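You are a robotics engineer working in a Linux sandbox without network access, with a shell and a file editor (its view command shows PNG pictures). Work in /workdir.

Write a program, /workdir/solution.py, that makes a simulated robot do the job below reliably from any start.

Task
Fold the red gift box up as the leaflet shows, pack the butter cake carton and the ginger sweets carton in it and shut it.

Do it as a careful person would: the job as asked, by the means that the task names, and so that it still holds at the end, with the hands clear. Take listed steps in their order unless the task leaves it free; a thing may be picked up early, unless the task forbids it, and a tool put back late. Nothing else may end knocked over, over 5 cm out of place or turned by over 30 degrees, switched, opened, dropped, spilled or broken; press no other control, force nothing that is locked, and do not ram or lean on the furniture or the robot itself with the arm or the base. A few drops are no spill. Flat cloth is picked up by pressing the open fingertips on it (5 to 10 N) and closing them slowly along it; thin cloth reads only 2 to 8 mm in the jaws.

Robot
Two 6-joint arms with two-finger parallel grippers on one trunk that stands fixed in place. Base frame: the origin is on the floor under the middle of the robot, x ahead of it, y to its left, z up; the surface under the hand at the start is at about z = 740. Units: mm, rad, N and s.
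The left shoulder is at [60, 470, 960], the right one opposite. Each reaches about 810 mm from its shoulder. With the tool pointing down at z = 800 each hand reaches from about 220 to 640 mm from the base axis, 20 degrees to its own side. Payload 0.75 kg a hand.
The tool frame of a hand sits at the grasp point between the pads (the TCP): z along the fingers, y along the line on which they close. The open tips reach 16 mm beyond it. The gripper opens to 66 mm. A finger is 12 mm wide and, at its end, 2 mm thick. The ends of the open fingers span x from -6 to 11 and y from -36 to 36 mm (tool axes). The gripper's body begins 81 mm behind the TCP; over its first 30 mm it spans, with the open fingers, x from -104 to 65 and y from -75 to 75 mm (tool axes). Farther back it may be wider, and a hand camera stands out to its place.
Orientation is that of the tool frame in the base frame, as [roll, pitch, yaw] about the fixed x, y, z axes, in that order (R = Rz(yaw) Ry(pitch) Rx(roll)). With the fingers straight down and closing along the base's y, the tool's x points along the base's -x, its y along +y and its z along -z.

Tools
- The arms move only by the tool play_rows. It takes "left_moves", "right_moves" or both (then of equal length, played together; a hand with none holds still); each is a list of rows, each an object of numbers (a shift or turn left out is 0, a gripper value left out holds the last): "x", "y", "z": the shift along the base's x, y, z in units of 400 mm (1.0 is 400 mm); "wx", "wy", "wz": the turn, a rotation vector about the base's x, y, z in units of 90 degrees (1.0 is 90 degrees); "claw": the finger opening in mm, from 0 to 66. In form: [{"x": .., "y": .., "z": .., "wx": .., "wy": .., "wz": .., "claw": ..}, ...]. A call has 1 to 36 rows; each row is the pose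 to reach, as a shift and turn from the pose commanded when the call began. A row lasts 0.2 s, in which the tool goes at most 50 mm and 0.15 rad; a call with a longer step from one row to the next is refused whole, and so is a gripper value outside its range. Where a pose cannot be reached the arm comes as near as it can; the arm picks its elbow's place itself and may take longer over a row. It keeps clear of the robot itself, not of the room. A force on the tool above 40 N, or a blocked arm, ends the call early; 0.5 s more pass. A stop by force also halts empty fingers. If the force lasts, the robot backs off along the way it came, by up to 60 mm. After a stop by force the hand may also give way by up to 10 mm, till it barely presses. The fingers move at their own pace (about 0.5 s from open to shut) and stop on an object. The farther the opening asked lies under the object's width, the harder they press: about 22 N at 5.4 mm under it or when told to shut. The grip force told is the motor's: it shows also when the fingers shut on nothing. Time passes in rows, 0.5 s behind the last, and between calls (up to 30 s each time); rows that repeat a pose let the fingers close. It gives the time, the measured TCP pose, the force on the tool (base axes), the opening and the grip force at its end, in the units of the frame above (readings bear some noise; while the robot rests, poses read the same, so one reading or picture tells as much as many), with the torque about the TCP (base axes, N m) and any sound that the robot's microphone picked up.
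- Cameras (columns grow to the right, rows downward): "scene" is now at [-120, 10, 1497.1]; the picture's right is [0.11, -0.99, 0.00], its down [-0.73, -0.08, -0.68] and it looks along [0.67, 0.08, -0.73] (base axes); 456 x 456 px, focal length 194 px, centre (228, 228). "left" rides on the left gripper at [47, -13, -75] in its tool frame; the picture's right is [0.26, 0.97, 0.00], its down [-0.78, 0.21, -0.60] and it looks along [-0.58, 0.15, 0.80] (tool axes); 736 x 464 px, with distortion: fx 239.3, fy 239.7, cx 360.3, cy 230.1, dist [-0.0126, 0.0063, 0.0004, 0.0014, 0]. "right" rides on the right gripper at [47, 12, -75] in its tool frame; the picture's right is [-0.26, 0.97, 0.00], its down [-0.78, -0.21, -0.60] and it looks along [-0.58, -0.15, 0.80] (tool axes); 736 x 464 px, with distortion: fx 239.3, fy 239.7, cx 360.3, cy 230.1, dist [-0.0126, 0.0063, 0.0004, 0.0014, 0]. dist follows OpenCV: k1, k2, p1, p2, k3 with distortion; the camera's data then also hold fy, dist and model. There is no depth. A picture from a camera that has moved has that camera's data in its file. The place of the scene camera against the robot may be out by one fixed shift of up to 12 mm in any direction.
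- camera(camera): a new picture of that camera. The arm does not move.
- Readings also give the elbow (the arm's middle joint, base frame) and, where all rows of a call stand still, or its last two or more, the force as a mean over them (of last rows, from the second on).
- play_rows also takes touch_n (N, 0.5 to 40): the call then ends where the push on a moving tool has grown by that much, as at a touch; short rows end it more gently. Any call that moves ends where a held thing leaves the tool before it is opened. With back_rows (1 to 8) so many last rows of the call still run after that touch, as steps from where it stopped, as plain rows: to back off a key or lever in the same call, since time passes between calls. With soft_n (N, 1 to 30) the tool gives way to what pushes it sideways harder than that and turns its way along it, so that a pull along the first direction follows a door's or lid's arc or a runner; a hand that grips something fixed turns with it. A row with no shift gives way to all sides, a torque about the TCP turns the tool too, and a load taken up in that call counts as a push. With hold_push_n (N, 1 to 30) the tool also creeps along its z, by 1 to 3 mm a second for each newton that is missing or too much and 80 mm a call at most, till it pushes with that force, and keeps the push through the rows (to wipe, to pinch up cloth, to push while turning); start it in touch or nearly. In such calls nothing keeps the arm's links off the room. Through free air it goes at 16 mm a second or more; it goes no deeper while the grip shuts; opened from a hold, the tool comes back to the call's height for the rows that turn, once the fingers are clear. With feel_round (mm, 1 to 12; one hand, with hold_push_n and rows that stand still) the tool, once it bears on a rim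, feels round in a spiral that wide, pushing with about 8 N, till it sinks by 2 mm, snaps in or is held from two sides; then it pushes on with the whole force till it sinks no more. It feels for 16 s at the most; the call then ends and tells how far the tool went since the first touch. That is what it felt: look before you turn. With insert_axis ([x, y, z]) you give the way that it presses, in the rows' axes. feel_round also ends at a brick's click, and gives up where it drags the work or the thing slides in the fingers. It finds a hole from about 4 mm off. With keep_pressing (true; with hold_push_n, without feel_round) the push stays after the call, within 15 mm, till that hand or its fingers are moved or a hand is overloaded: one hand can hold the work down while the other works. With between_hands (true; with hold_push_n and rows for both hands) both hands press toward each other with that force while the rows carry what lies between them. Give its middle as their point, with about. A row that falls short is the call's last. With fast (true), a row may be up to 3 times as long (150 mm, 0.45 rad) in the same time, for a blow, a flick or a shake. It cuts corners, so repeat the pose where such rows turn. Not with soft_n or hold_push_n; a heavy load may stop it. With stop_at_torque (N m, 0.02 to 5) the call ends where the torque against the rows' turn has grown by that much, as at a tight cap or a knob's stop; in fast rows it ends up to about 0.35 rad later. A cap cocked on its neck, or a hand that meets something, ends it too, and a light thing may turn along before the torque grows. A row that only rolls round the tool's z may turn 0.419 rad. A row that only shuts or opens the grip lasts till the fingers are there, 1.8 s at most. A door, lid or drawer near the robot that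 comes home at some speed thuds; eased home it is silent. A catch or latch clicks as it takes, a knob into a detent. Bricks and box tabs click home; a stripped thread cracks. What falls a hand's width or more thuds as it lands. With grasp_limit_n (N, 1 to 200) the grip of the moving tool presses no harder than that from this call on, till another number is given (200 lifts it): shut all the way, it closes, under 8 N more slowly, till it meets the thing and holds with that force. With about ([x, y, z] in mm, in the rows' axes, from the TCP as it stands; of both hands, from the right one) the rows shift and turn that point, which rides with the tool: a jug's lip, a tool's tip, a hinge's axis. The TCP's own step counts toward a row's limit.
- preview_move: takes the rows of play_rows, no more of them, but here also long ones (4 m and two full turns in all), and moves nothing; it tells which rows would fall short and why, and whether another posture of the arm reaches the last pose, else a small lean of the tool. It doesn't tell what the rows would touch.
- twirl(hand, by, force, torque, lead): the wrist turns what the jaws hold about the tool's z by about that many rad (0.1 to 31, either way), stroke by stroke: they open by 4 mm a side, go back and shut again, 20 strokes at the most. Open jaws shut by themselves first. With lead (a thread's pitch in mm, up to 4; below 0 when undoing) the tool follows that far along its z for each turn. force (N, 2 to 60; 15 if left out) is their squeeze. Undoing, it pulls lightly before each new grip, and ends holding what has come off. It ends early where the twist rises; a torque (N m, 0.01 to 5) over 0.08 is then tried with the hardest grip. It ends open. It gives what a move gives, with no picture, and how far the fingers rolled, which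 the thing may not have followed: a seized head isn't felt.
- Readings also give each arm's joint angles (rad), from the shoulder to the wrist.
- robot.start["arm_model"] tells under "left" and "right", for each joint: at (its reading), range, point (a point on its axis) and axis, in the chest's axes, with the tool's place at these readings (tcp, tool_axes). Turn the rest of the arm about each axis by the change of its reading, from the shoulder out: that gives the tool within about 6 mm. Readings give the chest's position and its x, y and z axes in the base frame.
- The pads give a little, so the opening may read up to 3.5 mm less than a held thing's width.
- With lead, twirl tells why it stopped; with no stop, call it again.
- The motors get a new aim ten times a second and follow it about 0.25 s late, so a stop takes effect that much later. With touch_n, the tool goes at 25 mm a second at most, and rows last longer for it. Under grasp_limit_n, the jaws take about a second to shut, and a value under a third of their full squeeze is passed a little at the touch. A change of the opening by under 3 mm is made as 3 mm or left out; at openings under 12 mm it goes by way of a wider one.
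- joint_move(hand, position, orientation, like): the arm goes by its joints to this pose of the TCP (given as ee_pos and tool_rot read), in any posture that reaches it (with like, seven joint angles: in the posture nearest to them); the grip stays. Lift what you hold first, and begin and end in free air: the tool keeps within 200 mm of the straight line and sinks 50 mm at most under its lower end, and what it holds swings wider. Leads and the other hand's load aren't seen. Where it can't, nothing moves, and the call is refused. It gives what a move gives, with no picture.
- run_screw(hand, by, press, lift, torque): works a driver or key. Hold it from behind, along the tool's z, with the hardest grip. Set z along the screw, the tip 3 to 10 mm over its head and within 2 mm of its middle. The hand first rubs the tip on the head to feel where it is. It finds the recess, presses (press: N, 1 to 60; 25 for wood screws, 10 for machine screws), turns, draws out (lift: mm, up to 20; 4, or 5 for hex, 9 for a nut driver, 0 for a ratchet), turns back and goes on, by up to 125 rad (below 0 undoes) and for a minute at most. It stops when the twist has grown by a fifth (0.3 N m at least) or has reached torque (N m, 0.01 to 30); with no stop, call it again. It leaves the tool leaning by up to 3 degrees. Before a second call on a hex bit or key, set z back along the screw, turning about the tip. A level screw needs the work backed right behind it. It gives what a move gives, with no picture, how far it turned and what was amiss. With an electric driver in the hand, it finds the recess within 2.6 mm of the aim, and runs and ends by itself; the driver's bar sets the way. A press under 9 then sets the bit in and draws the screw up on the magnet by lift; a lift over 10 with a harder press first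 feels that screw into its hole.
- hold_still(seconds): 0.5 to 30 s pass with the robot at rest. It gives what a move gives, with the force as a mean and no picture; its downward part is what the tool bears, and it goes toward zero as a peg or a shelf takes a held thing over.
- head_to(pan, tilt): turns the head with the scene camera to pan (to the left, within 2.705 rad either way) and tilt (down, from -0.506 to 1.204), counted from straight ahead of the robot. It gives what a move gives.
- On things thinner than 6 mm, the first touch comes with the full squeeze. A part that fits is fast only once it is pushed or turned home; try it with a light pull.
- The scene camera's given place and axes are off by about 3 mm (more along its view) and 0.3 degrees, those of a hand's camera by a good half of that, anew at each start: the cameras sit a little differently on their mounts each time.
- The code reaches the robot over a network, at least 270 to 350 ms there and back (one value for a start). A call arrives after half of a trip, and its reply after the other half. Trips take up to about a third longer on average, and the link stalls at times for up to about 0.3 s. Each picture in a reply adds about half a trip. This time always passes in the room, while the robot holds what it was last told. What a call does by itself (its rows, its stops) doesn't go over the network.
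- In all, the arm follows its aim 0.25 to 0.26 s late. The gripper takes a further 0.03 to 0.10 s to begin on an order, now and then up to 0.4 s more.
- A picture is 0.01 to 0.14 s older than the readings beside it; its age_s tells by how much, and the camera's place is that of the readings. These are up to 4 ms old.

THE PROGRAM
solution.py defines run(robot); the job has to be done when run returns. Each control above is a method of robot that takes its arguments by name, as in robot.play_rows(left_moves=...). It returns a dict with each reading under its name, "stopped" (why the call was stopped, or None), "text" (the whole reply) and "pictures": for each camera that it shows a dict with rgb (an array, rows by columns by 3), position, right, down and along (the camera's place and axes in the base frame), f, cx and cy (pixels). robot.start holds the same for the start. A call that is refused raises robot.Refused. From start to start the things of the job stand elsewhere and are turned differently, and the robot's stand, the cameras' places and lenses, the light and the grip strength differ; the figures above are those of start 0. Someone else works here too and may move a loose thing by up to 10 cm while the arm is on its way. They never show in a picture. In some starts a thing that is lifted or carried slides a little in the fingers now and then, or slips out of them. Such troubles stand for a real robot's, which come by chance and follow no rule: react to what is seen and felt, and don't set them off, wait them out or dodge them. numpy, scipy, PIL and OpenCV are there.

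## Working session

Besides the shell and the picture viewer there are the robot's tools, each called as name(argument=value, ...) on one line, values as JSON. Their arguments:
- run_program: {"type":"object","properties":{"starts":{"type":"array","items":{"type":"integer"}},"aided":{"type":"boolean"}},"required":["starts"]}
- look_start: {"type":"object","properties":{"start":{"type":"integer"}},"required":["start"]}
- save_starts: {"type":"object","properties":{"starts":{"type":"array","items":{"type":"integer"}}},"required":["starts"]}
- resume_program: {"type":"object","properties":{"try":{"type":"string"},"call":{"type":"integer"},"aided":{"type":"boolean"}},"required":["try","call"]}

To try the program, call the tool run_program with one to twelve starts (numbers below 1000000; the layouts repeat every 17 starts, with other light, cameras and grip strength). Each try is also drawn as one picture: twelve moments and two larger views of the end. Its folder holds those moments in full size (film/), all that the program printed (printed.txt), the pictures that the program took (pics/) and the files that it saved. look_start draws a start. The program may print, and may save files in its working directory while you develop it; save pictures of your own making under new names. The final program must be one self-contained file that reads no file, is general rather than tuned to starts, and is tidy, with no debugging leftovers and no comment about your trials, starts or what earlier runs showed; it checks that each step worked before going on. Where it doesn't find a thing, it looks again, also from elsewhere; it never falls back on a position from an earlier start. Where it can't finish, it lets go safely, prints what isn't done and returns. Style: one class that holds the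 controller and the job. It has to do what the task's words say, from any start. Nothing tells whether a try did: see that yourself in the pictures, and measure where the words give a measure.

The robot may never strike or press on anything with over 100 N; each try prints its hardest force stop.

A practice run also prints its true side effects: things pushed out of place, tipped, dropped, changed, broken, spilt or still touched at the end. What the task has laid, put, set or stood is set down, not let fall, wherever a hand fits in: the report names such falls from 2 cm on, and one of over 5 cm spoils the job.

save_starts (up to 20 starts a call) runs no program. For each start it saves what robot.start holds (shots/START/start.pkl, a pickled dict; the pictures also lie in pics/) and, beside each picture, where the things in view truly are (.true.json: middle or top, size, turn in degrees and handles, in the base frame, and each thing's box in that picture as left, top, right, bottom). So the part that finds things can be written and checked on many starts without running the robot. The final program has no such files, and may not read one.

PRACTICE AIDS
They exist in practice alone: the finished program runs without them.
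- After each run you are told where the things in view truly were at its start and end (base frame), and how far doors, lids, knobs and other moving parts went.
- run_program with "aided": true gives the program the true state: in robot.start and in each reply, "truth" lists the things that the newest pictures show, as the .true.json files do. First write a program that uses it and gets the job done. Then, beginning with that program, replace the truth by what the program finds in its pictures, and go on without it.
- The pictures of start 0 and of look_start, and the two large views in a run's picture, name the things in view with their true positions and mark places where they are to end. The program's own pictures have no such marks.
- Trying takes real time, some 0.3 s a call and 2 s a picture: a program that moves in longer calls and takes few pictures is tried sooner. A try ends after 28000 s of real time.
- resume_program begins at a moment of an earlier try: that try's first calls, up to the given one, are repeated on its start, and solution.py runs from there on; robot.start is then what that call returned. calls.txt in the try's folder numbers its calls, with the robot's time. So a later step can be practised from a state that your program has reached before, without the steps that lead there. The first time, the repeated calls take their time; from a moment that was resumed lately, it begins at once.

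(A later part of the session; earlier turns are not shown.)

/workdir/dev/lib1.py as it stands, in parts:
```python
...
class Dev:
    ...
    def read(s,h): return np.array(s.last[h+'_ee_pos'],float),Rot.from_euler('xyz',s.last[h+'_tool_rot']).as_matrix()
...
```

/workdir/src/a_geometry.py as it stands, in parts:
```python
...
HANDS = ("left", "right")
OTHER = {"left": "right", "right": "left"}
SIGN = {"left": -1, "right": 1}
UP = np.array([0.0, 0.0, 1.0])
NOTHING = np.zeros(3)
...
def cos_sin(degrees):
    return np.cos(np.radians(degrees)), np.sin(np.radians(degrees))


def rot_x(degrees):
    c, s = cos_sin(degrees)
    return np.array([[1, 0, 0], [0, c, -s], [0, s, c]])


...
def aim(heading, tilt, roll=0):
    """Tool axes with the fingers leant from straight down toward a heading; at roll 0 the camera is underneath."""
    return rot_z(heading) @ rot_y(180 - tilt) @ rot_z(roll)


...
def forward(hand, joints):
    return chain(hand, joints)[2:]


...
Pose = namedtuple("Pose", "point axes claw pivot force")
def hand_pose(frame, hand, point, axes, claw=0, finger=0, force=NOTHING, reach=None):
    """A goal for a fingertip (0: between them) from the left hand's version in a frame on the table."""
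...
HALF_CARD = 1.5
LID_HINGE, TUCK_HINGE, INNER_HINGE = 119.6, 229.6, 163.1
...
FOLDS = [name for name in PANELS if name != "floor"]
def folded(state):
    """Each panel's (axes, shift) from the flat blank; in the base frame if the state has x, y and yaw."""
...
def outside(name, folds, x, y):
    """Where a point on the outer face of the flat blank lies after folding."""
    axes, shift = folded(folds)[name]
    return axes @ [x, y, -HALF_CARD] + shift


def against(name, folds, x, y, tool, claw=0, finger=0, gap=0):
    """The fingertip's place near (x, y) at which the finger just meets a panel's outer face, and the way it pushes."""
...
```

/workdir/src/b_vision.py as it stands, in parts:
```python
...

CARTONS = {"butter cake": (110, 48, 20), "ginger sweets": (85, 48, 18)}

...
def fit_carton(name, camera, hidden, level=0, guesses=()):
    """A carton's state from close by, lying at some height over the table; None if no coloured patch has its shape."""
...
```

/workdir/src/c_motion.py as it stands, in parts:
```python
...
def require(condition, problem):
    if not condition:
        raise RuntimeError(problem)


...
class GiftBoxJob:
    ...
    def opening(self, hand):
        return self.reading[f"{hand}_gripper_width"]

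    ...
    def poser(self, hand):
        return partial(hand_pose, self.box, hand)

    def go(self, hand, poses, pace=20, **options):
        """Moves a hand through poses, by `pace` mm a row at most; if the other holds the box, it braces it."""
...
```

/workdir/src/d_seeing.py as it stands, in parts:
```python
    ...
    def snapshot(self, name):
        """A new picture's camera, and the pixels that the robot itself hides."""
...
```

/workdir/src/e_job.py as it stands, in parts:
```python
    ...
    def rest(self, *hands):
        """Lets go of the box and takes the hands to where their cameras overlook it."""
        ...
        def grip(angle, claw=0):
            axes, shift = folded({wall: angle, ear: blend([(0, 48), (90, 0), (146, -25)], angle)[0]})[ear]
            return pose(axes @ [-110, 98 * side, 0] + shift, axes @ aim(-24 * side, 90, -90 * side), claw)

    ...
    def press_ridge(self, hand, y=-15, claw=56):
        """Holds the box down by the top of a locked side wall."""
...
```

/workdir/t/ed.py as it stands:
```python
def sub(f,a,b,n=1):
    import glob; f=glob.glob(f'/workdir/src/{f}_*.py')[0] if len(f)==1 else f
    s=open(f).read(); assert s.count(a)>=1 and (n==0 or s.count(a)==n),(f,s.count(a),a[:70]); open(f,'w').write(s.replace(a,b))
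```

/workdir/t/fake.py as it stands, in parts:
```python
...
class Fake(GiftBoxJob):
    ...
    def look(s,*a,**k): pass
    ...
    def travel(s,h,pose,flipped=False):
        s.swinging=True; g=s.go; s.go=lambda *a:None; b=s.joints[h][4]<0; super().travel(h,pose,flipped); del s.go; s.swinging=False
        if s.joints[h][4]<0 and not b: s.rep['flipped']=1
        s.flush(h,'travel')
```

```bash
cd /workdir; cat dev/ops.py | cut -c1-260
```

```text
def cs(a): return np.cos(rad(a)),np.sin(rad(a))
def HP(d,h,x,y,az,tilt,roll,c=0,N=0,dz=0):
    z=(6 if h=="right" else 4)+5*abs(cs(roll)[0])*cs(tilt)[1]
    return d.P([x,y,z+dz],az,tilt,roll,c,F=(0,0,-N))
def hold(d,h,x,y,az,tilt=35,roll=0,z0=24,N=10,c=0):
    H=lambda N=0,dz=0:HP(d,h,x,y,az,tilt,roll,c,N,dz)
    d.go(**{h:H(0,z0)},quiet=True)
    d.go(**{h:[H(0,2)]+[H(N*k/4) for k in(1,2,3,4)]},v=8,tag='hold')
def up(d,h,dz=40,**k):
    g=d.des[h]; d.go(**{h:[(*g[:4],g[4]/2),(*g[:4],g[4]*0),(g[0]+[0,0,dz],*g[1:4],g[4]*0)]},v=15,**k)
def kf(K,a): K=np.array(K,float); return [np.interp(a,K[:,0],K[:,i]) for i in range(1,K.shape[1])]
def M(h,p,az,t,r,c=0,f=0,F=(0,0,0)):
    m=[-1,1,1]
    return (p,az,t,r,c,f,F) if h=='left' else (np.multiply(p,m),180-az,t,-r,c,-f,np.multiply(F,m))
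def ear(d,h,k,K):
    A=dict(d.ang); a0=d.ang[h[0]+k[1:]]
    def W(a,gap=0,N=0,dp=(0,0,0)):
        o=kf(K,a); p,n=against(k,dict(A,**{k:a}),-130,74 if k[1]=='b' else -74,aim(*o),gap=gap); return d.P(*M(h,p+dp,*o,F=n*N))
    go=lambda w,**kw:d.go(**{h:w},**kw)
    go([W(a0,10,dp=(-45,-30 if k[1]=='b' else 0,60)),W(a0,10,dp=(-40,0,10)),W(a0,8)],v=25,quiet=True)
    go([W(a,0,1+a/90) for a in(0,20,40,60,75,90,110,130,150)],v=9,quiet=True)
    go([W(a,0,3) for a in(160,168)],v=5,tag=168)
    go([W(a) for a in(150,130,110,90)]+[W(80,5),W(80,5,dp=(-60,0,60))],v=14,tag='out')
def via(d,h,G,n=6):
    """poses leading through G with the wrist joints interpolated"""
    q0=d.q[h].copy(); c0=d.des[h][2]; out=[]
    for g in G:
        q1=ik(h,g[0],g[1]); p,R=fk(h,q0); a=p+R@TIP; b=g[0]+g[1]@TIP
        for f in np.arange(1,n)/n:
            q=q0+(q1-q0)*f
            for _ in range(12):
                Pp,A,p,R=chain(h,q); t=p+R@TIP; Jm=np.cross(A,t-Pp)[:3].T
                q[:3]+=Jm.T@np.linalg.solve(Jm@Jm.T+400*np.eye(3),a+(b-a)*f-t); q[2]=max(q[2],rad(33))
            out.append((*fk(h,q),c0+(g[2]-c0)*f))
        out.append(g); q0=q1; c0=g[2]
    return out
def travel(d,v=40,**k): d.go(**{h:via(d,h,G) for h,G in k.items()},v=v,quiet=True)
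def need(c):
    if "fake" in __import__("sys").argv[0]: return
    if not c: log('abort'); raise SystemExit
def flap(d,h,skip=False):
    go=lambda w,**kw:d.go(**{h:w},**kw)
    def W(s,Fr=0,Ft=0,dp=(0,0,0),t=14):
        co,si=cs(s); E=on('li',{'lt':s/2,'li':s/2},-223.4,0,-1.5)
        return d.P(*M(h,E+dp+[0,0,2*(h=='right')],0,t,-90,66,1,F=Fr*np.array([co,0,-si])+Ft*np.array([si,0,co])))
    if not skip:
        travel(d,**{h:[W(0,dp=(-9,0,120))]})
        go([W(0,dp=(-9,0,40)),W(0,dp=(-9,0,12))],v=25,quiet=True)
        go([W(0,dp=(-8,0,0)),W(0,3),W(0,5)],v=4,tag='push')
    go([W(a,5+a/8,min(1.5,a/10)) for a in(5,10,15,20,30)],v=5,tag='lift')
    go([W(a,10,2) for a in(40,50,60)],v=5,tag=60)
    go([W(a,10,2) for a in(70,80,90)],v=5,tag=90)
    go([W(70,6),W(50,2),W(40,dp=(-10,0,8)),W(30,dp=(-20,0,5))],v=10,tag='off')
def sweep(d,h,top=110):
    go=lambda w,**kw:d.go(**{h:w},**kw)
    def S(o,s,r,c,N=0,dp=(0,0,0),t=45):
        co,si=cs(o+s); return d.P(*M(h,on('li',{'lo':o,'lt':s*.2,'li':s*.8},-163.1-r,-25,-1.5)+dp,0,t,-90,c,1,F=N*np.array([si,0,co])))
    go([S(0,0,75,66,dp=(0,0,30)),S(0,0,68,66,dp=(0,0,11))],v=12,quiet=True)
    go([S(0,0,48,66,dp=(0,0,11)),S(3,25,40,66),S(20,32,25,66,1),S(45,34,18,66,2,t=50)],v=8,tag=45)
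    go([S(60,34,16,66,2,t=55),S(75,34,14,66,2,t=60),S(90,34,12,66,2,t=65),S(top,34,12,66,2,t=70)],v=8,tag=top)
    go([S(75,30,14,66,t=60),S(45,25,18,66,t=55),S(45,25,18,66,dp=(-50,0,10),t=55)],v=14,tag='off')
def II(d,h,x,z,N,H=0,t=77): return d.P(*M(h,[x,0,z],0,t,0,40,F=(H,0,-N)))
def roll(d,h):
    k=h[0]; P=lambda *a,**kw:d.P(*M(h,*a,**kw)); I=lambda *a:II(d,h,*a); m=np.array([-SIGN[h],1,1])
    def G(l,tag,v=5):
        d.go(**{h:l},v=v,quiet=True); A=d.ang
        log(d.calls,tag,[A[n] for n in(k+'o',k+'t',k+'i','F','B',k+'fe',k+'be')],d.tip(h,d.des[h][3])[::2],d.state()[:19],d.last[h+'_gripper_width'])
    def U(x,z,t,N=0,c=None,w=None):
        c=(x+95.5)/cs(t)[0] if c is None else c; R=d.B@Rx(rad(np.interp(t,[15,48],[12,0])))@aim(*M(h,[0,0,0],0,t,-90)[1:4]); o=TIP+[0,SIGN[h]*(c if w is None else w)/2,0]
        return (d.c+d.B@(m*[x,-20,z])-R@o,R,c,o,np.array([0,0,-N]))
    def V(o,a,b,r,t,N=0,dp=(0,0,0)):
        p,n=against('li',{'lo':o,'lt':a,'li':b},-163.1-r,0,aim(0,t,0),40); return P(p+dp,0,t,0,40,F=N*n)
    o=45,3,22
    travel(d,**{h:[P([-230,0,130],0,50,0,40)]})
    d.go(**{h:[V(*o,10,62,dp=(-45,0,25)),V(*o,10,62,dp=(-22,0,0))]},v=25,quiet=True)
    G([V(*o,10,62),V(75,8,26,12,70,2),V(90,12,30,14,77,4)],90,10)
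    need(d.ang[k+'o']>80)
    G([I(-76,80,6,2),I(-74,74,12,1),I(-73,68,16,1,62)],16,4)
    G([I(-73,65,20,1,55),I(-74,62,20,1,47),I(-76,60,20,1,40)],40,4)
    G([I(-76,62,10,0,40),I(-76,72,3,0,45),I(-85,92,0,0,55),I(-135,92,0,0,60),P([-165,0,90],0,55,-30,40),U(-150,80,50,c=45)],'lift',14)
    G([U(-125,78,50,c=45),U(-100,85,50,c=45),U(-75,80,48,1,c=38),U(-66,66,28,4)],'on',6)
    G([U(-65,56,22,6),U(-66,48,15,7),U(-70,42,8,7),U(-74,32,0,4,24)],'d',4)
    G([U(-74,24,-20,2,35)],'tilt',4)
    G([U(-78,24,-20,4,0,28)]*3,'pinch')
    for i in range(2):
        G([U(-85,24,-20,2,24),U(-85,24,3,2,14)],'back',4); G([U(-85,24,3,4,0,10)]*3,'shut')
        G([U(-85,24,-6,10,0,12),U(-85,24,-16,12,0,18)],'rock',3)
    G([U(-85,24,-14,4,24)]*3,'open',3)
    G([U(-75,24,0,0,30),U(-75,100,0,0,30)],'out',12)
def pack(d,h,name,z0):
    t=d.things[name]; c=np.array(t['centre']); H=t['size'][2]; dz=3*(h=='right')
    Rp=d.B@Rx(rad(7))@aim(*M(h,[0,0,0],0,0,0)[1:4])
    Rg=min((Rz(rad(t['yaw']+a))@DOWN for a in(0,180)),key=lambda R:abs(ik(h,c,R)[5]))
    G=lambda z,cl:(np.r_[c[:2],740+H-11+z+dz]-Rg@TIP,Rg,cl,TIP,np.zeros(3))
    Q=lambda y,z,cl:(d.c+d.B@[0,y,z+H-11+dz]-Rp@TIP,Rp,cl,TIP,np.zeros(3))
    travel(d,**{h:[G(120,66)]}); d.go(**{h:[G(30,66)]},quiet=True); d.go(**{h:[G(0,66)]},v=8,tag='down')
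    d.go(**{h:[G(0,0)]*6},grasp_limit_n=6,tag='grip'); log(d.last[h+'_gripper_width'],d.last[h+'_gripper_force'])
    d.go(**{h:[G(90,0)]},tag='lift'); travel(d,25,**{h:[Q(-25,85,0)]}); d.frame()
    d.go(**{h:[Q(-3,72,0),Q(4,z0+20,0)]},v=10,tag='in'); d.go(**{h:[Q(6,z0+3,0)]},v=4,tag='set'); log(d.things[name])
    d.go(**{h:[Q(6,z0+3,54)]*3},tag='open'); d.go(**{h:[Q(2,z0+30,54),Q(-3,72,40),Q(-25,85,40)]},v=12,tag='out'); log(d.things[name])
def ridge(d,h,N=13,y=-15):
    I=lambda x,z,N=0,t=70:d.P(*M(h,[x,y,z],0,t,0,56,F=(0,0,-N)))
    travel(d,**{h:[I(-120,120,0,60)]}); d.go(**{h:[I(-78,85)]},quiet=True); d.go(**{h:[I(-78,72,4),I(-78,70,N),I(-78,70,N)]},v=4,tag='ridge')
def TP(d,h,L,T,x,c,r=24,N=0):
    p=on('T',{'B':90,'L':L,'T':T},x,229.6+r); return d.P(*M(h,p,0,90,L+T-180,c,F=(0,0,-N)))
def tuck(d,h,top=135):
    go=lambda w,**kw:d.go(**{h:w},**kw); L=d.ang['L']; W=lambda T,x,c:TP(d,h,L,T,x,c)
    travel(d,**{h:[W(0,-150,50)]}); go([W(0,-55,50)],tag='at'); go([W(0,-55,0)]*5,grasp_limit_n=200,tag='pinch')
    go([W(T,-55,0) for T in range(10,91,10)],v=10,tag=90); go([W(T,-55,0) for T in(100,110,120,top)],v=10,tag=top)
    go([W(T,-55,0) for T in range(120,69,-10)]+[W(70,-55,20)]*3+[W(70,-160,20)],v=12,tag='off')
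def WP(d,h,L,w,r=42,gap=0,N=0,c=None,dp=(0,0,0)):
    A={'B':90,'L':L,'lw':w}; c=min(r*cs(w)[1]+8,66) if c is None else c
    p,n=against('lw',A,-82-r,183,aim(0,90,L),c,-1,gap); return d.P(*M(h,p+dp,0,90,L,c,-1,F=n*N))
def wing(d,h):
    go=lambda w,**kw:d.go(**{h:w},**kw); L=d.ang['L']; W=lambda *a,**k:WP(d,h,L,*a,**k)
    travel(d,**{h:[W(0,gap=12,dp=(-60,0,0))]}); go([W(0,gap=12)],tag='at')
    go([W(a,N=1) for a in range(0,91,15)],v=9,tag=90)
    go([W(a,38,N=1) for a in range(105,166,15)],v=7,tag=165)
    go([W(172,36,c=0)]*5,grasp_limit_n=10,tag='pinch'); log(d.last[h+'_gripper_width'])
    go([W(a,38) for a in range(160,89,-15)]+[W(90,38,dp=(-70,0,0))],v=12,tag='off')
def shut(d):
    def V(L,T,r,a,gap=0,N=0,dx=0,H=0,t=68):
        A={'B':90,'L':L,'T':T}; f=on('T',A,15+dx,229.6+r,-1.5); b=on('L',A,15+dx,229.6-a,-1.5)
        return W(f,b,gap,N,H,t)
    def W(f,b,gap=0,N=0,H=0,t=68):
        f=np.array(f,float); u=b-f; Q=Rx(np.arctan2(u[2],u[1])); R=d.B@Q@aim(180,t,0); p=(f+b)/2+Q@[0,0,4+gap]
        return (d.c+d.B@p-R@TIP,R,min(66,np.linalg.norm(u)),TIP,d.B@[0,H,-N])
    L=d.ang['L']; T=d.ang['T']
    d.go(right=V(L,T,24,8,18,dx=170),quiet=True); d.jump('right',V(L,T,24,8,18,dx=170),True)
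    d.go(right=[V(L,T,24,8,18,dx=90),V(L,T,24,8,18)],quiet=True); d.go(right=[V(a,T,24,8,N=3) for a in(L,-5,5,15)],v=7,tag=15); d.go(right=V(26,T,20,14,N=3),v=5,tag=26)
    up(d,'left',15); S=lambda x,y,z:d.P([x,y,z],-24,64,0)
    d.go(left=[d.P([-150,-30,110],0,62,0),S(-140,75,80),S(-5,70,55)],quiet=True); d.go(left=S(-5,61,55),v=5,tag='stop')
    d.go(right=[V(a,T,20,20,N=2) for a in(35,45)],v=7,tag=45)
    d.go(right=V(45,T,40,32),v=5,tag='wide'); d.pic('scene')
    d.go(right=[V(45,a,40,32,H=2) for a in(70,80,90,100)],v=4,tag=100); d.go(right=[V(45,a,38,32,H=4) for a in(110,120)],v=4,tag=120)
    d.go(right=[V(a,b,r,32,H=3,N=2) for a,b,r in((52,120,36),(60,120,32),(66,118,28))],v=4,tag=66); d.go(right=V(73,112,20,32,H=1,N=3),v=4,tag=73); d.pic('scene')
    E=lambda L,N:W([15,-70,np.interp(L,[73,90],[100,74])],on('L',{'B':90,'L':L},15,229.6-30,-1.5),N=N)
    d.go(right=[E(a,4) for a in(75,80,86)],v=4,tag=86)
    for N in(5,10,15): d.go(right=[E(90,N)]*2,v=3,tag=N)
    d.go(left=S(-80,85,70),quiet=True); up(d,'right',60); d.wait(3); d.pic('scene')
```

```bash
cd /workdir; cat t/common.py; cat > t/rd.py <<'E'
import sys,glob,pickle,zlib
sys.path.insert(0,'/workdir/t')
from common import *
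def states(run):
    d=glob.glob(f'/workdir/runs/{run}*')[0]
    for f in sorted(glob.glob(d+'/s*.st'),key=lambda f:int(f.split('/')[-1][1:-3])):
        yield int(f.split('/')[-1][1:-3]),pickle.loads(zlib.decompress(open(f,'rb').read()))
if __name__=='__main__':
  run=sys.argv[1]; a,b=int(sys.argv[2]),int(sys.argv[3])
  for n,(s,t) in states(run):
    if a<=n<=b:
        out=[]
        for h in HANDS:
            r=s['reading']; sg=SIGN[h]
            q=np.array(r[h+'_joint angles'])[[0,1,3,4,5,6]]*[sg,1,1,sg,1,sg]+np.radians(s['offsets'][h][:6]); p,R=forward(h,q)
            g=s['goal'][h]
            if g is None: out.append(h[0]+' rest'); continue
            g=Pose(*g); i=lambda v:','.join(f'{x:.0f}' for x in v)
            out.append(f"{h[0]} at {i(p+R@g.pivot)} e {i(p+R@g.pivot-g.point)} want {i(g.force)} F {i(r[h+'_contact_force'])} |{np.linalg.norm(r[h+'_contact_force']):.0f}|")
        print(n,' ; '.join(out))
E
python3 t/rd.py 071_start1 249 260 2>&1 | head -20; python3 t/rd.py 071_start0 258 272 2>&1 | head -20;  python3 t/rd.py 071_start14 255 265 2>&1 | head -20; grep -E "^25[89]" runs/071_start1/calls.txt | cut -c1-200
```

```text
import sys,glob,pickle,json,time,os
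sys.path.insert(0,'/workdir/dev')
exec(open('/workdir/src/a_geometry.py').read()+open('/workdir/src/b_vision.py').read()+open('/workdir/src/c_motion.py').read())
from sheet import sheet,gam,load
np.set_printoptions(suppress=True,linewidth=200,precision=1)
def key_of(n):
    n=n.replace('red gift box ','')
    for a,b in((' wall top',' top'),(' wall',''),(' flap',''),('lid wing','wing')): n=n.replace(a,b)
    return n
def true_state(truth,state=None):
    s=dict(state or dict.fromkeys(FOLDS,0))
    for t in truth:
        if t['name']=='red gift box': s.update(x=t['centre'][0],y=t['centre'][1],yaw=t['yaw'])
        elif 'now' in t: s[key_of(t['name'])]=t['now']
    return s
def draw(camera,shapes,zoom=1,color=(0,255,255),im=None):
    if im is None: im=cv2.resize(gam(camera.lens['rgb']),None,fx=zoom,fy=zoom,interpolation=cv2.INTER_CUBIC)
    for s in shapes:
        if depth_of(camera,s).min()>5:
            p=np.round(((project(camera,s)+.5)*zoom-.5)*16).astype(np.int32)
            cv2.polylines(im,[cv2.convexHull(p)],True,color,1,cv2.LINE_AA,4)
    return im
def rj(last,h): s=SIGN[h]; return np.array(last[h+'_joint angles'])[[0,1,3,4,5,6]]*[s,1,1,s,1,s]
def view_of(r,off,make=card_view):
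    h=r['cam']; raw=camera_of(r['pic']); cam=corrected(raw,h,{k:rj(r['last'],k) for k in HANDS},off[h])
    hulls=sum((arm_hulls(k,rj(r['last'],k)+np.radians(off[k][:6]),r['last'][k+'_gripper_width']) for k in HANDS),[])
    return make(cam,grown(silhouette(cam,hulls+[PLATFORM]*(h=='scene')),1 if h=='scene' else 4))
import zlib
def st(run,n): return pickle.loads(zlib.decompress(open(glob.glob(f'/workdir/runs/{run}*')[0]+f'/s{n:03d}.st','rb').read()))
def looks(run,pat='p*'):
    G=[]
    for r in load(run,pat):
        if not r['offsets']['left'].any(): continue
        r['n']=int(r['file'][1:4])
        if G and G[-1][-1]['n']==r['n']-1 and r['cam']!='scene': G[-1].append(r)
        else: G.append([r])
    return G
def short(k): return k[0].upper() if ' ' not in k and k in PANELS else k if ' ' not in k else ''.join(w[0] for w in k.split())
def shot(v,shapes):
    c=v.camera; z=1 if 'dist' in c.lens else 4; im=gam(c.lens['rgb']); u=~v.thing&~v.clear; im[u]=im[u]//2+np.uint8([0,0,80]); im=draw(c,shapes,z,im=cv2.resize(im,None,fx=z,fy=z))
    if z>1: x,y=(project(c,np.array([400,0,780]))*z).astype(int); im=im[y-232:y+232,x-368:x+368]
    return im
249 l at 389,51,744 e 1,-1,1 want -0,-0,-14 F 2,-2,28 |28| ; r rest
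250 l at 367,62,744 e 8,4,1 want -0,-0,-14 F 12,-9,12 |19| ; r rest
251 l at 358,61,755 e -1,3,-6 want 0,0,0 F 5,-7,-6 |11| ; r rest
253 l at 358,61,755 e -1,3,-6 want 0,0,0 F 5,-7,-6 |11| ; r rest
254 l at 365,62,744 e 0,1,1 want 0,0,-14 F -6,6,24 |26| ; r rest
256 l at 365,62,744 e 0,1,1 want 0,0,-14 F -6,6,24 |26| ; r rest
257 l at 365,62,744 e 0,1,1 want 0,0,-14 F -5,6,25 |26| ; r at 370,-227,855 e 0,-0,-0 want 0,0,0 F -8,-8,-0 |11|
258 l at 365,62,744 e 0,1,1 want -0,-0,-14 F -4,6,25 |26| ; r at 370,-227,753 e 0,0,1 want 0,0,0 F 3,2,4 |5|
259 l at 365,60,744 e 1,-1,1 want 0,-5,-14 F -8,18,23 |31| ; r at 370,-221,742 e 0,-3,2 want -0,5,-0 F -8,-19,16 |26|
260 l at 365,60,744 e 1,-1,1 want 0,-6,-14 F -5,13,28 |32| ; r at 369,-191,792 e -0,-2,-0 want -0,6,-7 F -11,-22,15 |29|
259 l at 357,61,755 e -1,3,-6 want 0,0,0 F 4,-6,-6 |9| ; r rest
260 l at 366,62,744 e -0,1,1 want 0,0,-14 F -2,2,26 |26| ; r rest
262 l at 366,62,744 e -0,1,1 want 0,0,-14 F -2,2,26 |26| ; r rest
263 l at 366,61,744 e 0,0,1 want 0,0,-14 F -2,1,26 |26| ; r at 377,-227,856 e 1,-0,1 want 0,0,0 F -8,-7,2 |11|
264 l at 366,61,744 e 0,0,1 want -0,-0,-14 F -1,0,26 |26| ; r at 375,-227,752 e -1,-1,0 want 0,0,0 F 3,3,4 |6|
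265 l at 366,61,744 e 0,1,1 want 0,-5,-14 F -11,21,26 |35| ; r at 375,-217,741 e -1,1,1 want -0,5,0 F -7,-15,9 |19|
266 l at 366,61,743 e 0,0,0 want 0,-6,-14 F -5,15,28 |32| ; r at 374,-189,793 e -0,-0,-0 want -0,6,-7 F -10,-20,15 |26|
267 l at 366,61,743 e 0,0,0 want -0,-0,-14 F -8,8,29 |31| ; r at 376,-216,816 e 0,-2,-2 want 0,0,0 F 9,10,-5 |14|
268 l at 366,61,743 e 0,0,0 want -0,-0,-14 F -8,8,28 |30| ; r at 377,-215,855 e 2,-1,-3 want 0,0,0 F -1,-1,-7 |7|
269 l at 366,61,743 e 0,0,0 want -0,-0,-14 F -8,9,27 |29| ; r rest
271 l at 366,61,743 e 0,0,0 want -0,-0,-14 F -8,9,27 |29| ; r rest
272 l at 366,61,743 e 0,0,0 want -0,-0,-14 F -7,8,27 |29| ; r at 352,-234,820 e 0,-1,0 want 0,0,0 F 3,-0,4 |5|
256 l at 365,62,744 e 0,1,1 want 0,0,-14 F -6,6,24 |26| ; r rest
257 l at 365,62,744 e 0,1,1 want 0,0,-14 F -5,6,25 |26| ; r at 370,-227,855 e 0,-0,-0 want 0,0,0 F -8,-8,-0 |11|
258 l at 365,62,744 e 0,1,1 want -0,-0,-14 F -4,6,25 |26| ; r at 370,-227,753 e 0,0,1 want 0,0,0 F 3,2,4 |5|
259 l at 365,60,744 e 1,-1,1 want 0,-5,-14 F -8,18,23 |31| ; r at 370,-221,742 e 0,-3,2 want -0,5,-0 F -8,-19,16 |26|
260 l at 365,60,744 e 1,-1,1 want 0,-6,-14 F -5,13,28 |32| ; r at 369,-191,792 e -0,-2,-0 want -0,6,-7 F -11,-22,15 |29|
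261 l at 365,61,744 e 1,-0,1 want -0,-0,-14 F -1,-0,27 |27| ; r at 370,-215,815 e 1,-1,-3 want 0,0,0 F 10,10,-5 |15|
262 l at 365,61,744 e 1,-0,1 want -0,-0,-14 F -1,-1,27 |27| ; r at 369,-214,856 e -0,-0,-2 want 0,0,0 F -2,-2,-6 |7|
263 l at 365,60,744 e 1,-0,1 want -0,-0,-14 F -1,-1,27 |27| ; r rest
265 l at 365,60,744 e 1,-0,1 want -0,-0,-14 F -1,-1,27 |27| ; r rest
258 481.5 s play_rows
259 484.3 s play_rows
```

```bash
cd /workdir; cat t/ed.py t/fake.py t/f4.py t/f1.py t/c2.py t/v.py | cut -c1-240
```

```text
def sub(f,a,b,n=1):
    import glob; f=glob.glob(f'/workdir/src/{f}_*.py')[0] if len(f)==1 else f
    s=open(f).read(); assert s.count(a)>=1 and (n==0 or s.count(a)==n),(f,s.count(a),a[:70]); open(f,'w').write(s.replace(a,b))
import sys,glob,pickle
exec(''.join(open(f).read() for f in sorted(glob.glob('/workdir/src/[a-y]_*.py'))))
from scipy.spatial import ConvexHull
np.set_printoptions(suppress=True,linewidth=200,precision=0)
NAMES=['f+','f-','rail','body','cam','d405']
@lru_cache(None)
def parts(hand,c):
    s=SIGN[hand]
    P=[finger_points(c,f)+TIP+[0,f*c/2,0] for f in(1,-1)]+[corners((-35,25),(-73,73),(-100,-75)),corners((-35,30),(-32,32),(-230,-100)),corners((25,66),(12*s-16,12*s+16),(-100,-68)),corners((-110,-35),(-21,21),(-140,-95))]
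    out=[]
    for p in P:
        H=ConvexHull(p); v=p[H.vertices]
        if len(p)==8: q=np.array([a+(b-a)*t for a in v for b in v for t in np.linspace(0,.5,6)]); q=np.unique(q.round(1),axis=0)
        else: q=p[::7]
        out.append((np.unique(H.equations.round(4),axis=0),np.vstack([q,v])))
    return out
def panel_points(state):
    P=[];N=[]
    for n,(A,s) in folded(state).items():
        o=PANELS[n].outline; g=np.array([(x,y) for x in np.linspace(o[:,0].min()+.1,o[:,0].max()-.1,11) for y in np.linspace(o[:,1].min()+.1,o[:,1].max()-.1,11) if cv2.pointPolygonTest(o.astype(np.float32),(x,y),False)>=0])
        P.append(g@A[:,:2].T+s); N+=[n]*len(g)
    return np.vstack(P),N
class Stub:
    Refused=KeyError
    def __init__(s): s.start=pickle.load(open('/workdir/shots/7/start.pkl','rb')); s.r={**s.start,'text':'','stopped':None}; s.t=0
    def put(s,h,q):
        g=SIGN[h]; p,R=forward(h,q); s.r[h+'_joint angles']=np.insert(q*[g,1,1,g,1,g],2,0); s.r[h+'_ee_pos']=p; s.r[h+'_tool_rot']=Rotation.from_matrix(R).as_euler('xyz')
    def play_rows(s,**k):
        for h in HANDS:
            if h+'_moves' in k: s.put(h,s.job.joints[h]); s.r[h+'_gripper_width']=k[h+'_moves'][-1]['claw']; s.t+=.2*len(k[h+'_moves'])+.9
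        return s.r
    def joint_move(s,hand,**k): s.put(hand,s.job.joints[hand]); s.t+=2.5; return s.r
    def __getattr__(s,n): return lambda **k:s.r
class Fake(GiftBoxJob):
    def __init__(s): r=Stub(); super().__init__(r); r.job=s; s.rep={}; s.key=None; s.swinging=False; s.claw=None; s.seen=set()
    def look(s,*a,**k): pass
    def sight(s,*a): return []
    def note(s,k,d,lim):
        if d<lim: s.rep[k]=min(s.rep.get(k,999),int(round(d)))
    def check(s,h,q):
        o=OTHER[h]; p,R=forward(h,q); po,Ro=forward(o,s.joints[o]); c=s.claw if s.claw is not None else s.goal[h].claw
        if s.key!=tuple(s.box.values()): s.key=tuple(s.box.values()); s.pp=panel_points(s.box)
        s.note('margin%d'%(1+np.minimum(q-JOINT_MIN,JOINT_MAX-q).argmin()),np.degrees(joint_margin(q)),5)
        if not s.swinging: s.note('sing',abs(np.degrees(q[4])),8)
        B=(s.pp[0]-p)@R; O=[((x@Ro.T+po)-p)@R for _,x in parts(o,int(round(s.goal[o].claw/6)*6))]
        for n,(E,x) in zip(NAMES,parts(h,int(round(c/6)*6))):
            w=x@R.T+p; s.note(n+'/platform',np.hypot(np.maximum(w[:,0]-173,0),np.maximum(w[:,2]-833,0)).min(),10); s.note(n+'/leaflet',555-w[:,0].max(),0)
            if n[0]!='f' or s.swinging:
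                s.note(n+'/table',w[:,2].min()-740,8); d=(B@E[:,:3].T+E[:,3]).max(1); s.note(n+'/'+s.pp[1][d.argmin()],d.min(),12 if s.swinging else 3)
            if np.linalg.norm(p-po)<400:
                for m,y in zip(NAMES,O): s.note(n+'/'+m,(y@E[:,:3].T+E[:,3]).max(1).min(),14 if s.swinging else 12)
    def order(s,h,q,force=NOTHING):
        if s.swinging:
            for x in np.linspace(s.joints[h],q,8): s.check(h,x)
        else: s.claw=sys._getframe(1).f_locals['pose'].claw; s.check(h,q); s.claw=None
        return super().order(h,q,force)
    def flush(s,h,w):
        f=sys._getframe(2)
        while f.f_code.co_name in('go','shift','rest','slide'): w+=' '+f.f_code.co_name; f=f.f_back
        if s.rep: print(f.f_code.co_name,'+%d'%(f.f_lineno-f.f_code.co_firstlineno),h[0],w,' '.join(f'{k}={v}' for k,v in s.rep.items()))
        s.rep={}
    def move(s,t,pace,**o):
        try: super().move(t,pace,**o)
        finally: s.flush(list(t[0])[0],'')
    def travel(s,h,pose,flipped=False):
        s.swinging=True; g=s.go; s.go=lambda *a:None; b=s.joints[h][4]<0; super().travel(h,pose,flipped); del s.go; s.swinging=False
        if s.joints[h][4]<0 and not b: s.rep['flipped']=1
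        s.flush(h,'travel')
from fake import *
for w in(54,64,75):
    print('#',w)
    j=Fake(); j.rest(*HANDS); j.box.update({'front':w,'back':w,'right front ear':88,'right back ear':88},**FAR_PLACE)
    j.hold('right',BETWEEN_EARS,FAR_PLACE); j.fold_ear('left','front'); j.box['left front ear']=88; j.rest('left'); j.hold('right',BETWEEN_EARS,WORK_PLACE); print('back'); j.fold_ear('left','back'); j.rest('left')
from fake import *
j=Fake(); j.rest(*HANDS); U=lambda **k:j.box.update({n.replace('_',' '):v for n,v in k.items()})
for h in HANDS:
    for p,a,f in SURVEY: j.travel(h,hand_pose(FAR_PLACE,h,p,a,66),f)
    j.rest(h)
N={**WORK_PLACE,'x':295}; j.box.update(N)
j.hold('right',ON_BACK_WALL,N); j.flick('left','left back ear'); j.rest('left'); U(left_back_ear=20)
j.fold_wall('back',TURNED_PLACE); U(back=70,left_back_ear=0); j.rest('left')
j.hold('right',ON_FRONT_FLOOR,{'x':390,'y':0}); j.flick('left','left front ear'); j.rest('left'); j.fold_wall('front',FAR_PLACE); U(front=70); j.rest('left')
for h,spot in(('left',BETWEEN_EARS),('right',BETWEEN_EARS)):
    j.hold(OTHER[h],spot,FAR_PLACE)
    for w in('back','front'): j.fold_ear(h,w); j.box[f'{h} {w} ear']=88; j.rest(h)
for h in HANDS[::-1]:
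    j.hold(OTHER[h],BETWEEN_EARS,WORK_PLACE); j.flick(h,h+' inner'); j.box[h+' inner']=22; j.rest(h); j.raise_side(h); j.box[h+' outer']=45; j.rest(h)
j.rest(*HANDS); j.press_ears('right'); U(front=88,back=88); j.lock_side('left'); U(left_outer=90,left_top=90,left_inner=90); j.rest(*HANDS)
j.press_ridge('left'); j.lock_side('right'); U(right_outer=90,right_top=90,right_inner=90); j.rest(*HANDS)
print(j.robot.t)
from common import *
Z={'left':np.zeros(12),'right':np.zeros(12),'scene':np.zeros(6)}
def err(f,t): return '%d,%d,%d'%(f['x']-t['centre'][0],f['y']-t['centre'][1],(f['yaw']-t['yaw']+90)%180-90)
def e2(k,cam,hid,t):
    f=spot_carton(k,cam,hid); m=grown(silhouette(cam,carton_shapes(dict(name=k,x=t['centre'][0],y=t['centre'][1],z=0,yaw=t['yaw']))),4)
    return ('NONE' if f is None else '%d'%np.linalg.norm(f-t['centre'][:2]))+'/%d'%carton_colour(k,cam.lens['rgb'])[m].sum()+('' if spot_carton(k,cam,hid|m) is None else 'FALSE')
ims=[]
for d in sorted(os.listdir('../shots'),key=int):
    s=pickle.load(open(f'../shots/{d}/start.pkl','rb')); T={t['name']:t for t in json.load(open(f'../shots/{d}/pics/000_scene.true.json'))['things']}
    cam,hid=view_of(dict(cam='scene',pic=s['pictures']['scene'],last=s),Z,lambda *a:a)
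    print(d,*[e2(k,cam,hid,T[k+' carton']) for k in CARTONS],end=' | ')
for run in sys.argv[1:]:
    R=load(run); off=R[-1]['offsets']; out={}
    for r in R:
        cam,hid=view_of(r,off,lambda *a:a)
        if r['file']=='p004_scene': ims+=[np.dstack([sample(c,project(cam,GROUND)) for c in cam.lens['rgb'].transpose(2,0,1)]).astype(np.uint8)[::-1,::-1],np.dstack([bare_table(cam,hid)]*3).astype(np.uint8)[::-1,::-1]*255]
        for k in CARTONS:
            t=r['things'][k+' carton']
            if r['cam']=='scene': out.setdefault((k,1),[]).append(e2(k,cam,hid,t))
            elif f:=fit_carton(k,cam,hid): out.setdefault((k,0),[]).append(err(f,t))
    for k,v in out.items(): print('\n',run,k,*v[::1+2*k[1]],end='')
sheet(ims,4)
# v.py RUN N [N..]: the look's pictures, plain
from common import *
run=sys.argv[1]; ims=[]
for g in looks(run):
    if any(g[0]['n']<=int(n)<=g[-1]['n'] for n in sys.argv[2:]):
        for r in g:
            im=gam(r['pic']['rgb'])
            if r['cam']=='scene':
                c=camera_of(r['pic']); im=cv2.resize(im,None,fx=5,fy=5,interpolation=cv2.INTER_CUBIC); x,y=(project(c,np.array([400,0,780]))*5).astype(int); im=im[y-232:y+232,x-368:x+368]
            ims.append(im)
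sheet(ims,2)
```

```bash
cd /workdir; cat > src/f_cartons.py <<'E'

    # ------------------------------------------------------------ the cartons

    def over(self, hand, carton, height, claw=66, back=0):
        """The hand's pose across a carton's width, some height above the grip."""
        least = -180 - 30 * SIGN[hand]
        frame = {**carton, "yaw": (carton["yaw"] - least) % 180 + least}
        return hand_pose(frame, hand, [-back, 0, CARTONS[carton["name"]][2] - GRIP_DEPTH + height], aim(0, 0), claw)

    def overlook(self, hand, x, y):
        """A hand camera's picture of the table beyond a place on that hand's side."""
        self.travel(hand, hand_pose({"x": x, "y": 0, "yaw": -90}, hand, [-y, 0, 170], aim(90, 0), 66))
        return self.snapshot(hand)

    def find_carton(self, name):
        """Searches the table for a carton, beginning on the side where it was seen last."""
        last = self.cartons.get(name, {"y": 0})
        for x, y in OVERLOOKS:
            for hand in HANDS[::1 if last["y"] >= 0 else -1]:
                self.rest(hand)
                carton = fit_carton(name, *self.overlook(hand, x, y))
                self.rest(hand)
                if carton:
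                    self.cartons[name] = carton
                    return
        raise RuntimeError(f"the {name} carton is not in sight")

    def pick(self, hand, name):
        """Comes down on a carton, looking at it on the way, and lifts it gently."""
        for height in (120, 40):
            self.travel(hand, self.over(hand, self.cartons[name], height, back=25))
            carton = fit_carton(name, *self.snapshot(hand), guesses=[self.cartons[name]])
            require(carton, f"the {name} carton is not where it was")
            self.cartons[name] = carton
        self.go(hand, [self.over(hand, carton, 40), self.over(hand, carton, 22)])
        self.go(hand, [self.over(hand, carton, 0)], 8)
        self.go(hand, [self.over(hand, carton, 0, 0)] * 6, grasp_limit_n=6)
        require(abs(self.opening(hand) - CARTONS[name][1]) < 6, f"the {name} carton is not in the jaws")
        self.carrying = True
        self.go(hand, [self.over(hand, carton, 20, 0)], 10)

    def pack(self, name):
        """Lays a carton in the middle of the box, on those that are already there."""
        hand = "left" if self.cartons[name]["y"] > self.box["y"] else "right"
        level = 2 * HALF_CARD + sum(CARTONS[other][2] for other in self.packed)

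        def at(x, y, height, claw=0):
            return hand_pose(self.box, hand, [x, y, height + CARTONS[name][2] - GRIP_DEPTH], rot_x(7) @ aim(0, 0), claw)

        self.rest(hand)
        self.press_ridge(OTHER[hand])
        self.look()
        self.pick(hand, name)
        self.go(hand, [at(-270, -25, 22), at(-200, -25, 22), at(-170, -25, 80), at(0, -25, 80)], 25)
        self.go(hand, [at(0, -3, 72), at(0, 4, level + 20)], 10)
        self.go(hand, [at(0, 6, level + 3)], 4)
        require(abs(self.opening(hand) - CARTONS[name][1]) < 6, f"the {name} carton has left the jaws")
        self.carrying = False
        self.go(hand, [at(0, 6, level + 3, 54)] * 3)
        self.go(hand, [at(0, 2, level + 30, 54), at(0, -3, 72, 40), at(0, -25, 85, 40), at(-50, -25, 95, 66)], 12)
        self.snapshot(hand)
        self.packed.append(name)
        self.go(hand, [at(-200, -25, 120, 66)], 30)
        self.rest(hand)
E
cat > src/g_lid.py <<'E'

    # ------------------------------------------------------------ the lid

    def fold_tuck(self, hand):
        """Pinches the tuck flap from the side and rolls it forward past a right angle."""
        pose, lid = self.poser(hand), self.box["lid"]

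        def at(angle, claw=0, x=-55):
            axes, shift = folded({"back": 90, "lid": lid, "tuck": angle})["tuck"]
            return pose(axes @ [x, TUCK_HINGE + 24, 0] + shift, aim(0, 90, lid + angle - 180), claw)

        self.travel(hand, at(0, 50, -170))
        self.go(hand, [at(0, 50)])
        self.go(hand, [at(0)] * 5, grasp_limit_n=200)
        self.go(hand, [at(angle) for angle in range(10, 121, 10)], 10)
        self.go(hand, [at(angle) for angle in range(110, 69, -10)] + [at(70, 20)] * 3 + [at(70, 20, -170)], 12)

    def fold_wing(self, hand):
        """Sweeps a wing round with one finger and squeezes it flat on the lid; it springs back to a right angle."""
        pose, lid = self.poser(hand), self.box["lid"]
        tool = aim(0, 90, lid)

        def at(angle, radius=38, gap=0, push=0, claw=None, shift=NOTHING):
            claw = min(radius * cos_sin(angle)[1] + 8, 66) if claw is None else claw
            folds = {"back": 90, "lid": lid, "left wing": angle}
            point, way = against("left wing", folds, -82 - radius, 183, tool, claw, -1, gap)
            return pose(point + shift, tool, claw, -1, push * way)

        self.travel(hand, at(0, 42, 12, shift=[-60, 0, 0]))
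        self.go(hand, [at(0, 42, 12)])
        self.go(hand, [at(angle, 42, push=1) for angle in range(0, 91, 15)], 9)
        self.go(hand, [at(angle, push=1) for angle in range(105, 166, 15)], 7)
        self.go(hand, [at(172, 36, claw=0)] * 5, grasp_limit_n=10)
        self.go(hand, [at(angle) for angle in range(160, 89, -15)] + [at(90, shift=[-70, 0, 0])], 12)

    def shut(self, hand):
        """Carries the lid down between two fingers that squeeze the tuck flap in; the other hand backs the box."""
        pose, backing = self.poser(hand), self.poser(OTHER[hand])
        lid, tuck = self.box["lid"], self.box["tuck"]

        def spanning(front, back, push=0, inward=0, gap=0, aside=0):
            span = back - front
            turn = rot_x(np.degrees(np.arctan2(span[2], span[1])))
            return pose((front + back) / 2 + turn @ [-aside, 0, 4 + gap], turn @ aim(0, 68),
                        min(np.linalg.norm(span), 66), force=[0, inward, -push])

        def astride(lid, tuck, on_tuck, on_lid, *forces, **offsets):
            folds = {"back": 90, "lid": lid, "tuck": tuck}
            return spanning(outside("tuck", folds, -15, TUCK_HINGE + on_tuck),
                            outside("lid", folds, -15, TUCK_HINGE - on_lid), *forces, **offsets)

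        def on_top(lid, push):
            return spanning(np.array([-15, -70, np.interp(lid, [73, 90], [100, 74])]),
                            outside("lid", {"back": 90, "lid": lid}, -15, TUCK_HINGE - 30), push)

        self.travel(hand, astride(lid, tuck, 24, 8, gap=18, aside=190), flipped=True)
        self.go(hand, [astride(lid, tuck, 24, 8, gap=18)])
        self.go(hand, [astride(angle, tuck, 24, 8, 3) for angle in np.linspace(lid, 15, 4)], 7)
        self.go(hand, [astride(26, tuck, 20, 14, 3)], 5)
        self.shift(OTHER[hand], 15 * UP)
        self.duty[OTHER[hand]] = None
        self.go(OTHER[hand], [backing([-150, -30, 110], aim(0, 62)), backing([-140, 75, 80], aim(-24, 64)),
                              backing([-5, 70, 55], aim(-24, 64))])
        self.go(OTHER[hand], [backing([-5, 61, 55], aim(-24, 64))], 5)
        self.go(hand, [astride(35, tuck, 20, 20, 2), astride(45, tuck, 20, 20, 2)], 7)
        self.go(hand, [astride(45, tuck, 40, 32)], 5)
        self.go(hand, [astride(45, angle, 40, 32, 0, 2) for angle in (70, 80, 90, 100)]
                + [astride(45, angle, 38, 32, 0, 4) for angle in (110, 120)], 4)
        self.go(hand, [astride(52, 120, 36, 32, 2, 3), astride(60, 120, 32, 32, 2, 3), astride(66, 118, 28, 32, 2, 3)], 4)
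        self.go(hand, [astride(73, 112, 20, 32, 3, 1)], 4)
        self.go(hand, [on_top(75, 4), on_top(80, 4), on_top(86, 4)], 4)
        self.go(hand, [on_top(90, 5), on_top(90, 8), on_top(90, 10), on_top(90, 10)], 3)
        self.go(OTHER[hand], [backing([-80, 85, 70], aim(-24, 64)), backing([-150, 60, 120], aim(-24, 64))])
        self.shift(hand, 60 * UP)
E
cat > t/e1.py <<'E'
from ed import sub
sub('c','''DRAG_LAG =''','''OVERLOOKS = ((230, 330), (230, 130), (380, 400))  # where a hand goes to look for a carton: x and distance to its side
GRIP_DEPTH = 11
DRAG_LAG =''')
sub('c','''        self.cartons = {}
''','''        self.cartons, self.packed = {}, []
''')
sub('c','''np.r_[-target[hand].force[:2], held.force[2]]''','''np.r_[np.clip(-target[hand].force[:2], -5.5, 5.5), held.force[2]]''')
sub('e','''        self.travel(hand, at(-120, 120, 60))
        self.look()
        self.duty[hand] = "ridge"
''','''        if self.duty[hand] == ("ridge", y):
            return
        self.rest(hand)
        self.travel(hand, at(-120, 120, 60))
        self.look()
        self.duty[hand] = ("ridge", y)
''')
E
cd t; python3 e1.py; cat > f6.py <<'E'
from fake import *
import fake
U=lambda **k:j.box.update({n.replace('_',' '):v for n,v in k.items()})
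for bx,by in((365,0),(365,-13),(360,15)):
  print('#',bx,by)
  j=Fake(); j.rest(*HANDS); j.box.update({k:90 for k in FOLDS if k not in('lid','tuck') and 'wing' not in k},x=bx,y=by)
  j.snapshot=lambda h:(0,0); fake.fit_carton=lambda n,*a,**k:j.cartons[n]; j.opening=lambda h:48
  j.cartons={'butter cake':dict(name='butter cake',x=430,y=350,z=0,yaw=-140),'ginger sweets':dict(name='ginger sweets',x=510,y=-290,z=0,yaw=28)}
  for h in HANDS:
    for o in OVERLOOKS: j.overlook(h,*o); j.rest(h)
  for n in CARTONS: j.pack(n)
  U(lid=-6); j.fold_tuck('right'); U(tuck=62); j.rest('right'); j.fold_wing('right'); U(right_wing=91); j.rest(*HANDS)
  j.press_ridge('right',-35,30); j.fold_wing('left'); U(left_wing=91); j.rest('left'); j.shut('left'); U(lid=90,tuck=90); j.rest(*HANDS)
  print(j.robot.t)
E
python3 f6.py 2>&1 | cut -c1-200 | head -90
```

```text
# 365 0
pack +13 l  go rail/tuck=-1 rail/lid=-8
pack +14 l  go rail/lid=-9 d405/f-=11
pack +17 l  go rail/lid=-8 d405/f-=11
pack +18 l  go rail/lid=-9 rail/tuck=-1
pick +3 r travel d405/leaflet=-42 rail/leaflet=0
pick +3 r travel rail/leaflet=-2 d405/leaflet=-44
pick +7 r  go f-/leaflet=-16 rail/leaflet=-22 d405/leaflet=-64 body/leaflet=-3
pick +8 r  go f-/leaflet=-16 rail/leaflet=-22 body/leaflet=-3 d405/leaflet=-64
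pick +9 r  go f-/leaflet=0 rail/leaflet=-22 body/leaflet=-3 d405/leaflet=-64
pick +12 r  go f-/leaflet=0 rail/leaflet=-22 body/leaflet=-3 d405/leaflet=-64
pack +12 r  go rail/leaflet=-10 d405/leaflet=-44
pack +13 r  go rail/tuck=-2 rail/lid=-7
pack +14 r  go rail/lid=-10
pack +17 r  go rail/lid=-10
pack +18 r  go rail/lid=-8 rail/tuck=-2
fold_wing +14 r  go rail/right wing=1 cam/right wing=1
fold_wing +15 r  go rail/right wing=2 cam/right wing=2
fold_wing +16 r  go rail/right wing=2 cam/right wing=1
fold_wing +14 l  go rail/left wing=1 cam/left wing=1
fold_wing +15 l  go rail/left wing=2 cam/left wing=2
fold_wing +16 l  go rail/left wing=2 cam/left wing=1
shut +20 l travel d405/leaflet=-22 body/leaflet=-2 flipped=1
shut +21 l  go body/leaflet=-2 d405/leaflet=-22
shut +22 l  go d405/leaflet=-17
shut +26 r  go body/leaflet=-9 rail/right wing=-2
shut +28 r  go rail/right wing=-5 d405/tuck=2
shut +35 l  go rail/left wing=2
shut +36 l  go rail/left wing=3
shut +37 r  go body/leaflet=-19 rail/leaflet=-8
shut +38 l  go shift rail/left wing=3
363.5999999999998
# 365 -13
pack +13 l  go rail/tuck=-1 rail/lid=-8
pack +14 l  go rail/lid=-9 d405/f-=11
pack +17 l  go rail/lid=-8 d405/f-=11
pack +18 l  go rail/lid=-9 rail/tuck=-1
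pick +3 r travel d405/leaflet=-42 rail/leaflet=0
pick +3 r travel rail/leaflet=-2 d405/leaflet=-44
pick +7 r  go f-/leaflet=-16 rail/leaflet=-22 d405/leaflet=-64 body/leaflet=-3
pick +8 r  go f-/leaflet=-16 rail/leaflet=-22 body/leaflet=-3 d405/leaflet=-64
pick +9 r  go f-/leaflet=0 rail/leaflet=-22 body/leaflet=-3 d405/leaflet=-64
pick +12 r  go f-/leaflet=0 rail/leaflet=-22 body/leaflet=-3 d405/leaflet=-64
pack +12 r  go rail/leaflet=-10 d405/leaflet=-44
pack +13 r  go rail/tuck=-2 rail/lid=-7
pack +14 r  go rail/lid=-10
pack +17 r  go rail/lid=-10
pack +18 r  go rail/lid=-8 rail/tuck=-2
fold_wing +14 r  go rail/right wing=1 cam/right wing=1
fold_wing +15 r  go rail/right wing=2 cam/right wing=2
fold_wing +16 r  go rail/right wing=2 cam/right wing=1
fold_wing +14 l  go rail/left wing=1 cam/left wing=1
fold_wing +15 l  go rail/left wing=2 cam/left wing=2
fold_wing +16 l  go rail/left wing=2 cam/left wing=1
shut +20 l travel d405/leaflet=-22 body/leaflet=-2 flipped=1
shut +21 l  go body/leaflet=-2 d405/leaflet=-22
shut +22 l  go d405/leaflet=-17
shut +26 r  go body/leaflet=-9 rail/right wing=-2
shut +28 r  go rail/right wing=-5 d405/tuck=2
shut +35 l  go rail/left wing=2
shut +36 l  go rail/left wing=3
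shut +37 r  go body/leaflet=-19 rail/leaflet=-8
shut +38 l  go shift rail/left wing=3
366.09999999999985
# 360 15
pack +13 l  go rail/tuck=-1 rail/lid=-8
pack +14 l  go rail/lid=-9 d405/f-=11
pack +17 l  go rail/lid=-8 d405/f-=11
pack +18 l  go rail/lid=-9 rail/tuck=-1
pick +3 r travel d405/leaflet=-42 rail/leaflet=0
pick +3 r travel rail/leaflet=-2 d405/leaflet=-44
pick +7 r  go f-/leaflet=-16 rail/leaflet=-22 d405/leaflet=-64 body/leaflet=-3
pick +8 r  go f-/leaflet=-16 rail/leaflet=-22 body/leaflet=-3 d405/leaflet=-64
pick +9 r  go f-/leaflet=0 rail/leaflet=-22 body/leaflet=-3 d405/leaflet=-64
pick +12 r  go f-/leaflet=0 rail/leaflet=-22 body/leaflet=-3 d405/leaflet=-64
pack +12 r  go rail/leaflet=-10 d405/leaflet=-43
pack +13 r  go rail/tuck=-2 rail/lid=-7
pack +14 r  go rail/lid=-10
pack +17 r  go rail/lid=-10
pack +18 r  go rail/lid=-8 rail/tuck=-2
fold_wing +14 r  go rail/right wing=1 cam/right wing=1
fold_wing +15 r  go rail/right wing=2 cam/right wing=2
fold_wing +16 r  go rail/right wing=2 cam/right wing=1
fold_wing +14 l  go rail/left wing=1 cam/left wing=1
fold_wing +15 l  go rail/left wing=2 cam/left wing=2
fold_wing +16 l  go rail/left wing=2 cam/left wing=1
shut +20 l travel d405/leaflet=-17 flipped=1
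shut +21 l  go d405/leaflet=-17
shut +22 l  go d405/leaflet=-12
shut +26 r  go body/leaflet=-4 rail/right wing=-2
```

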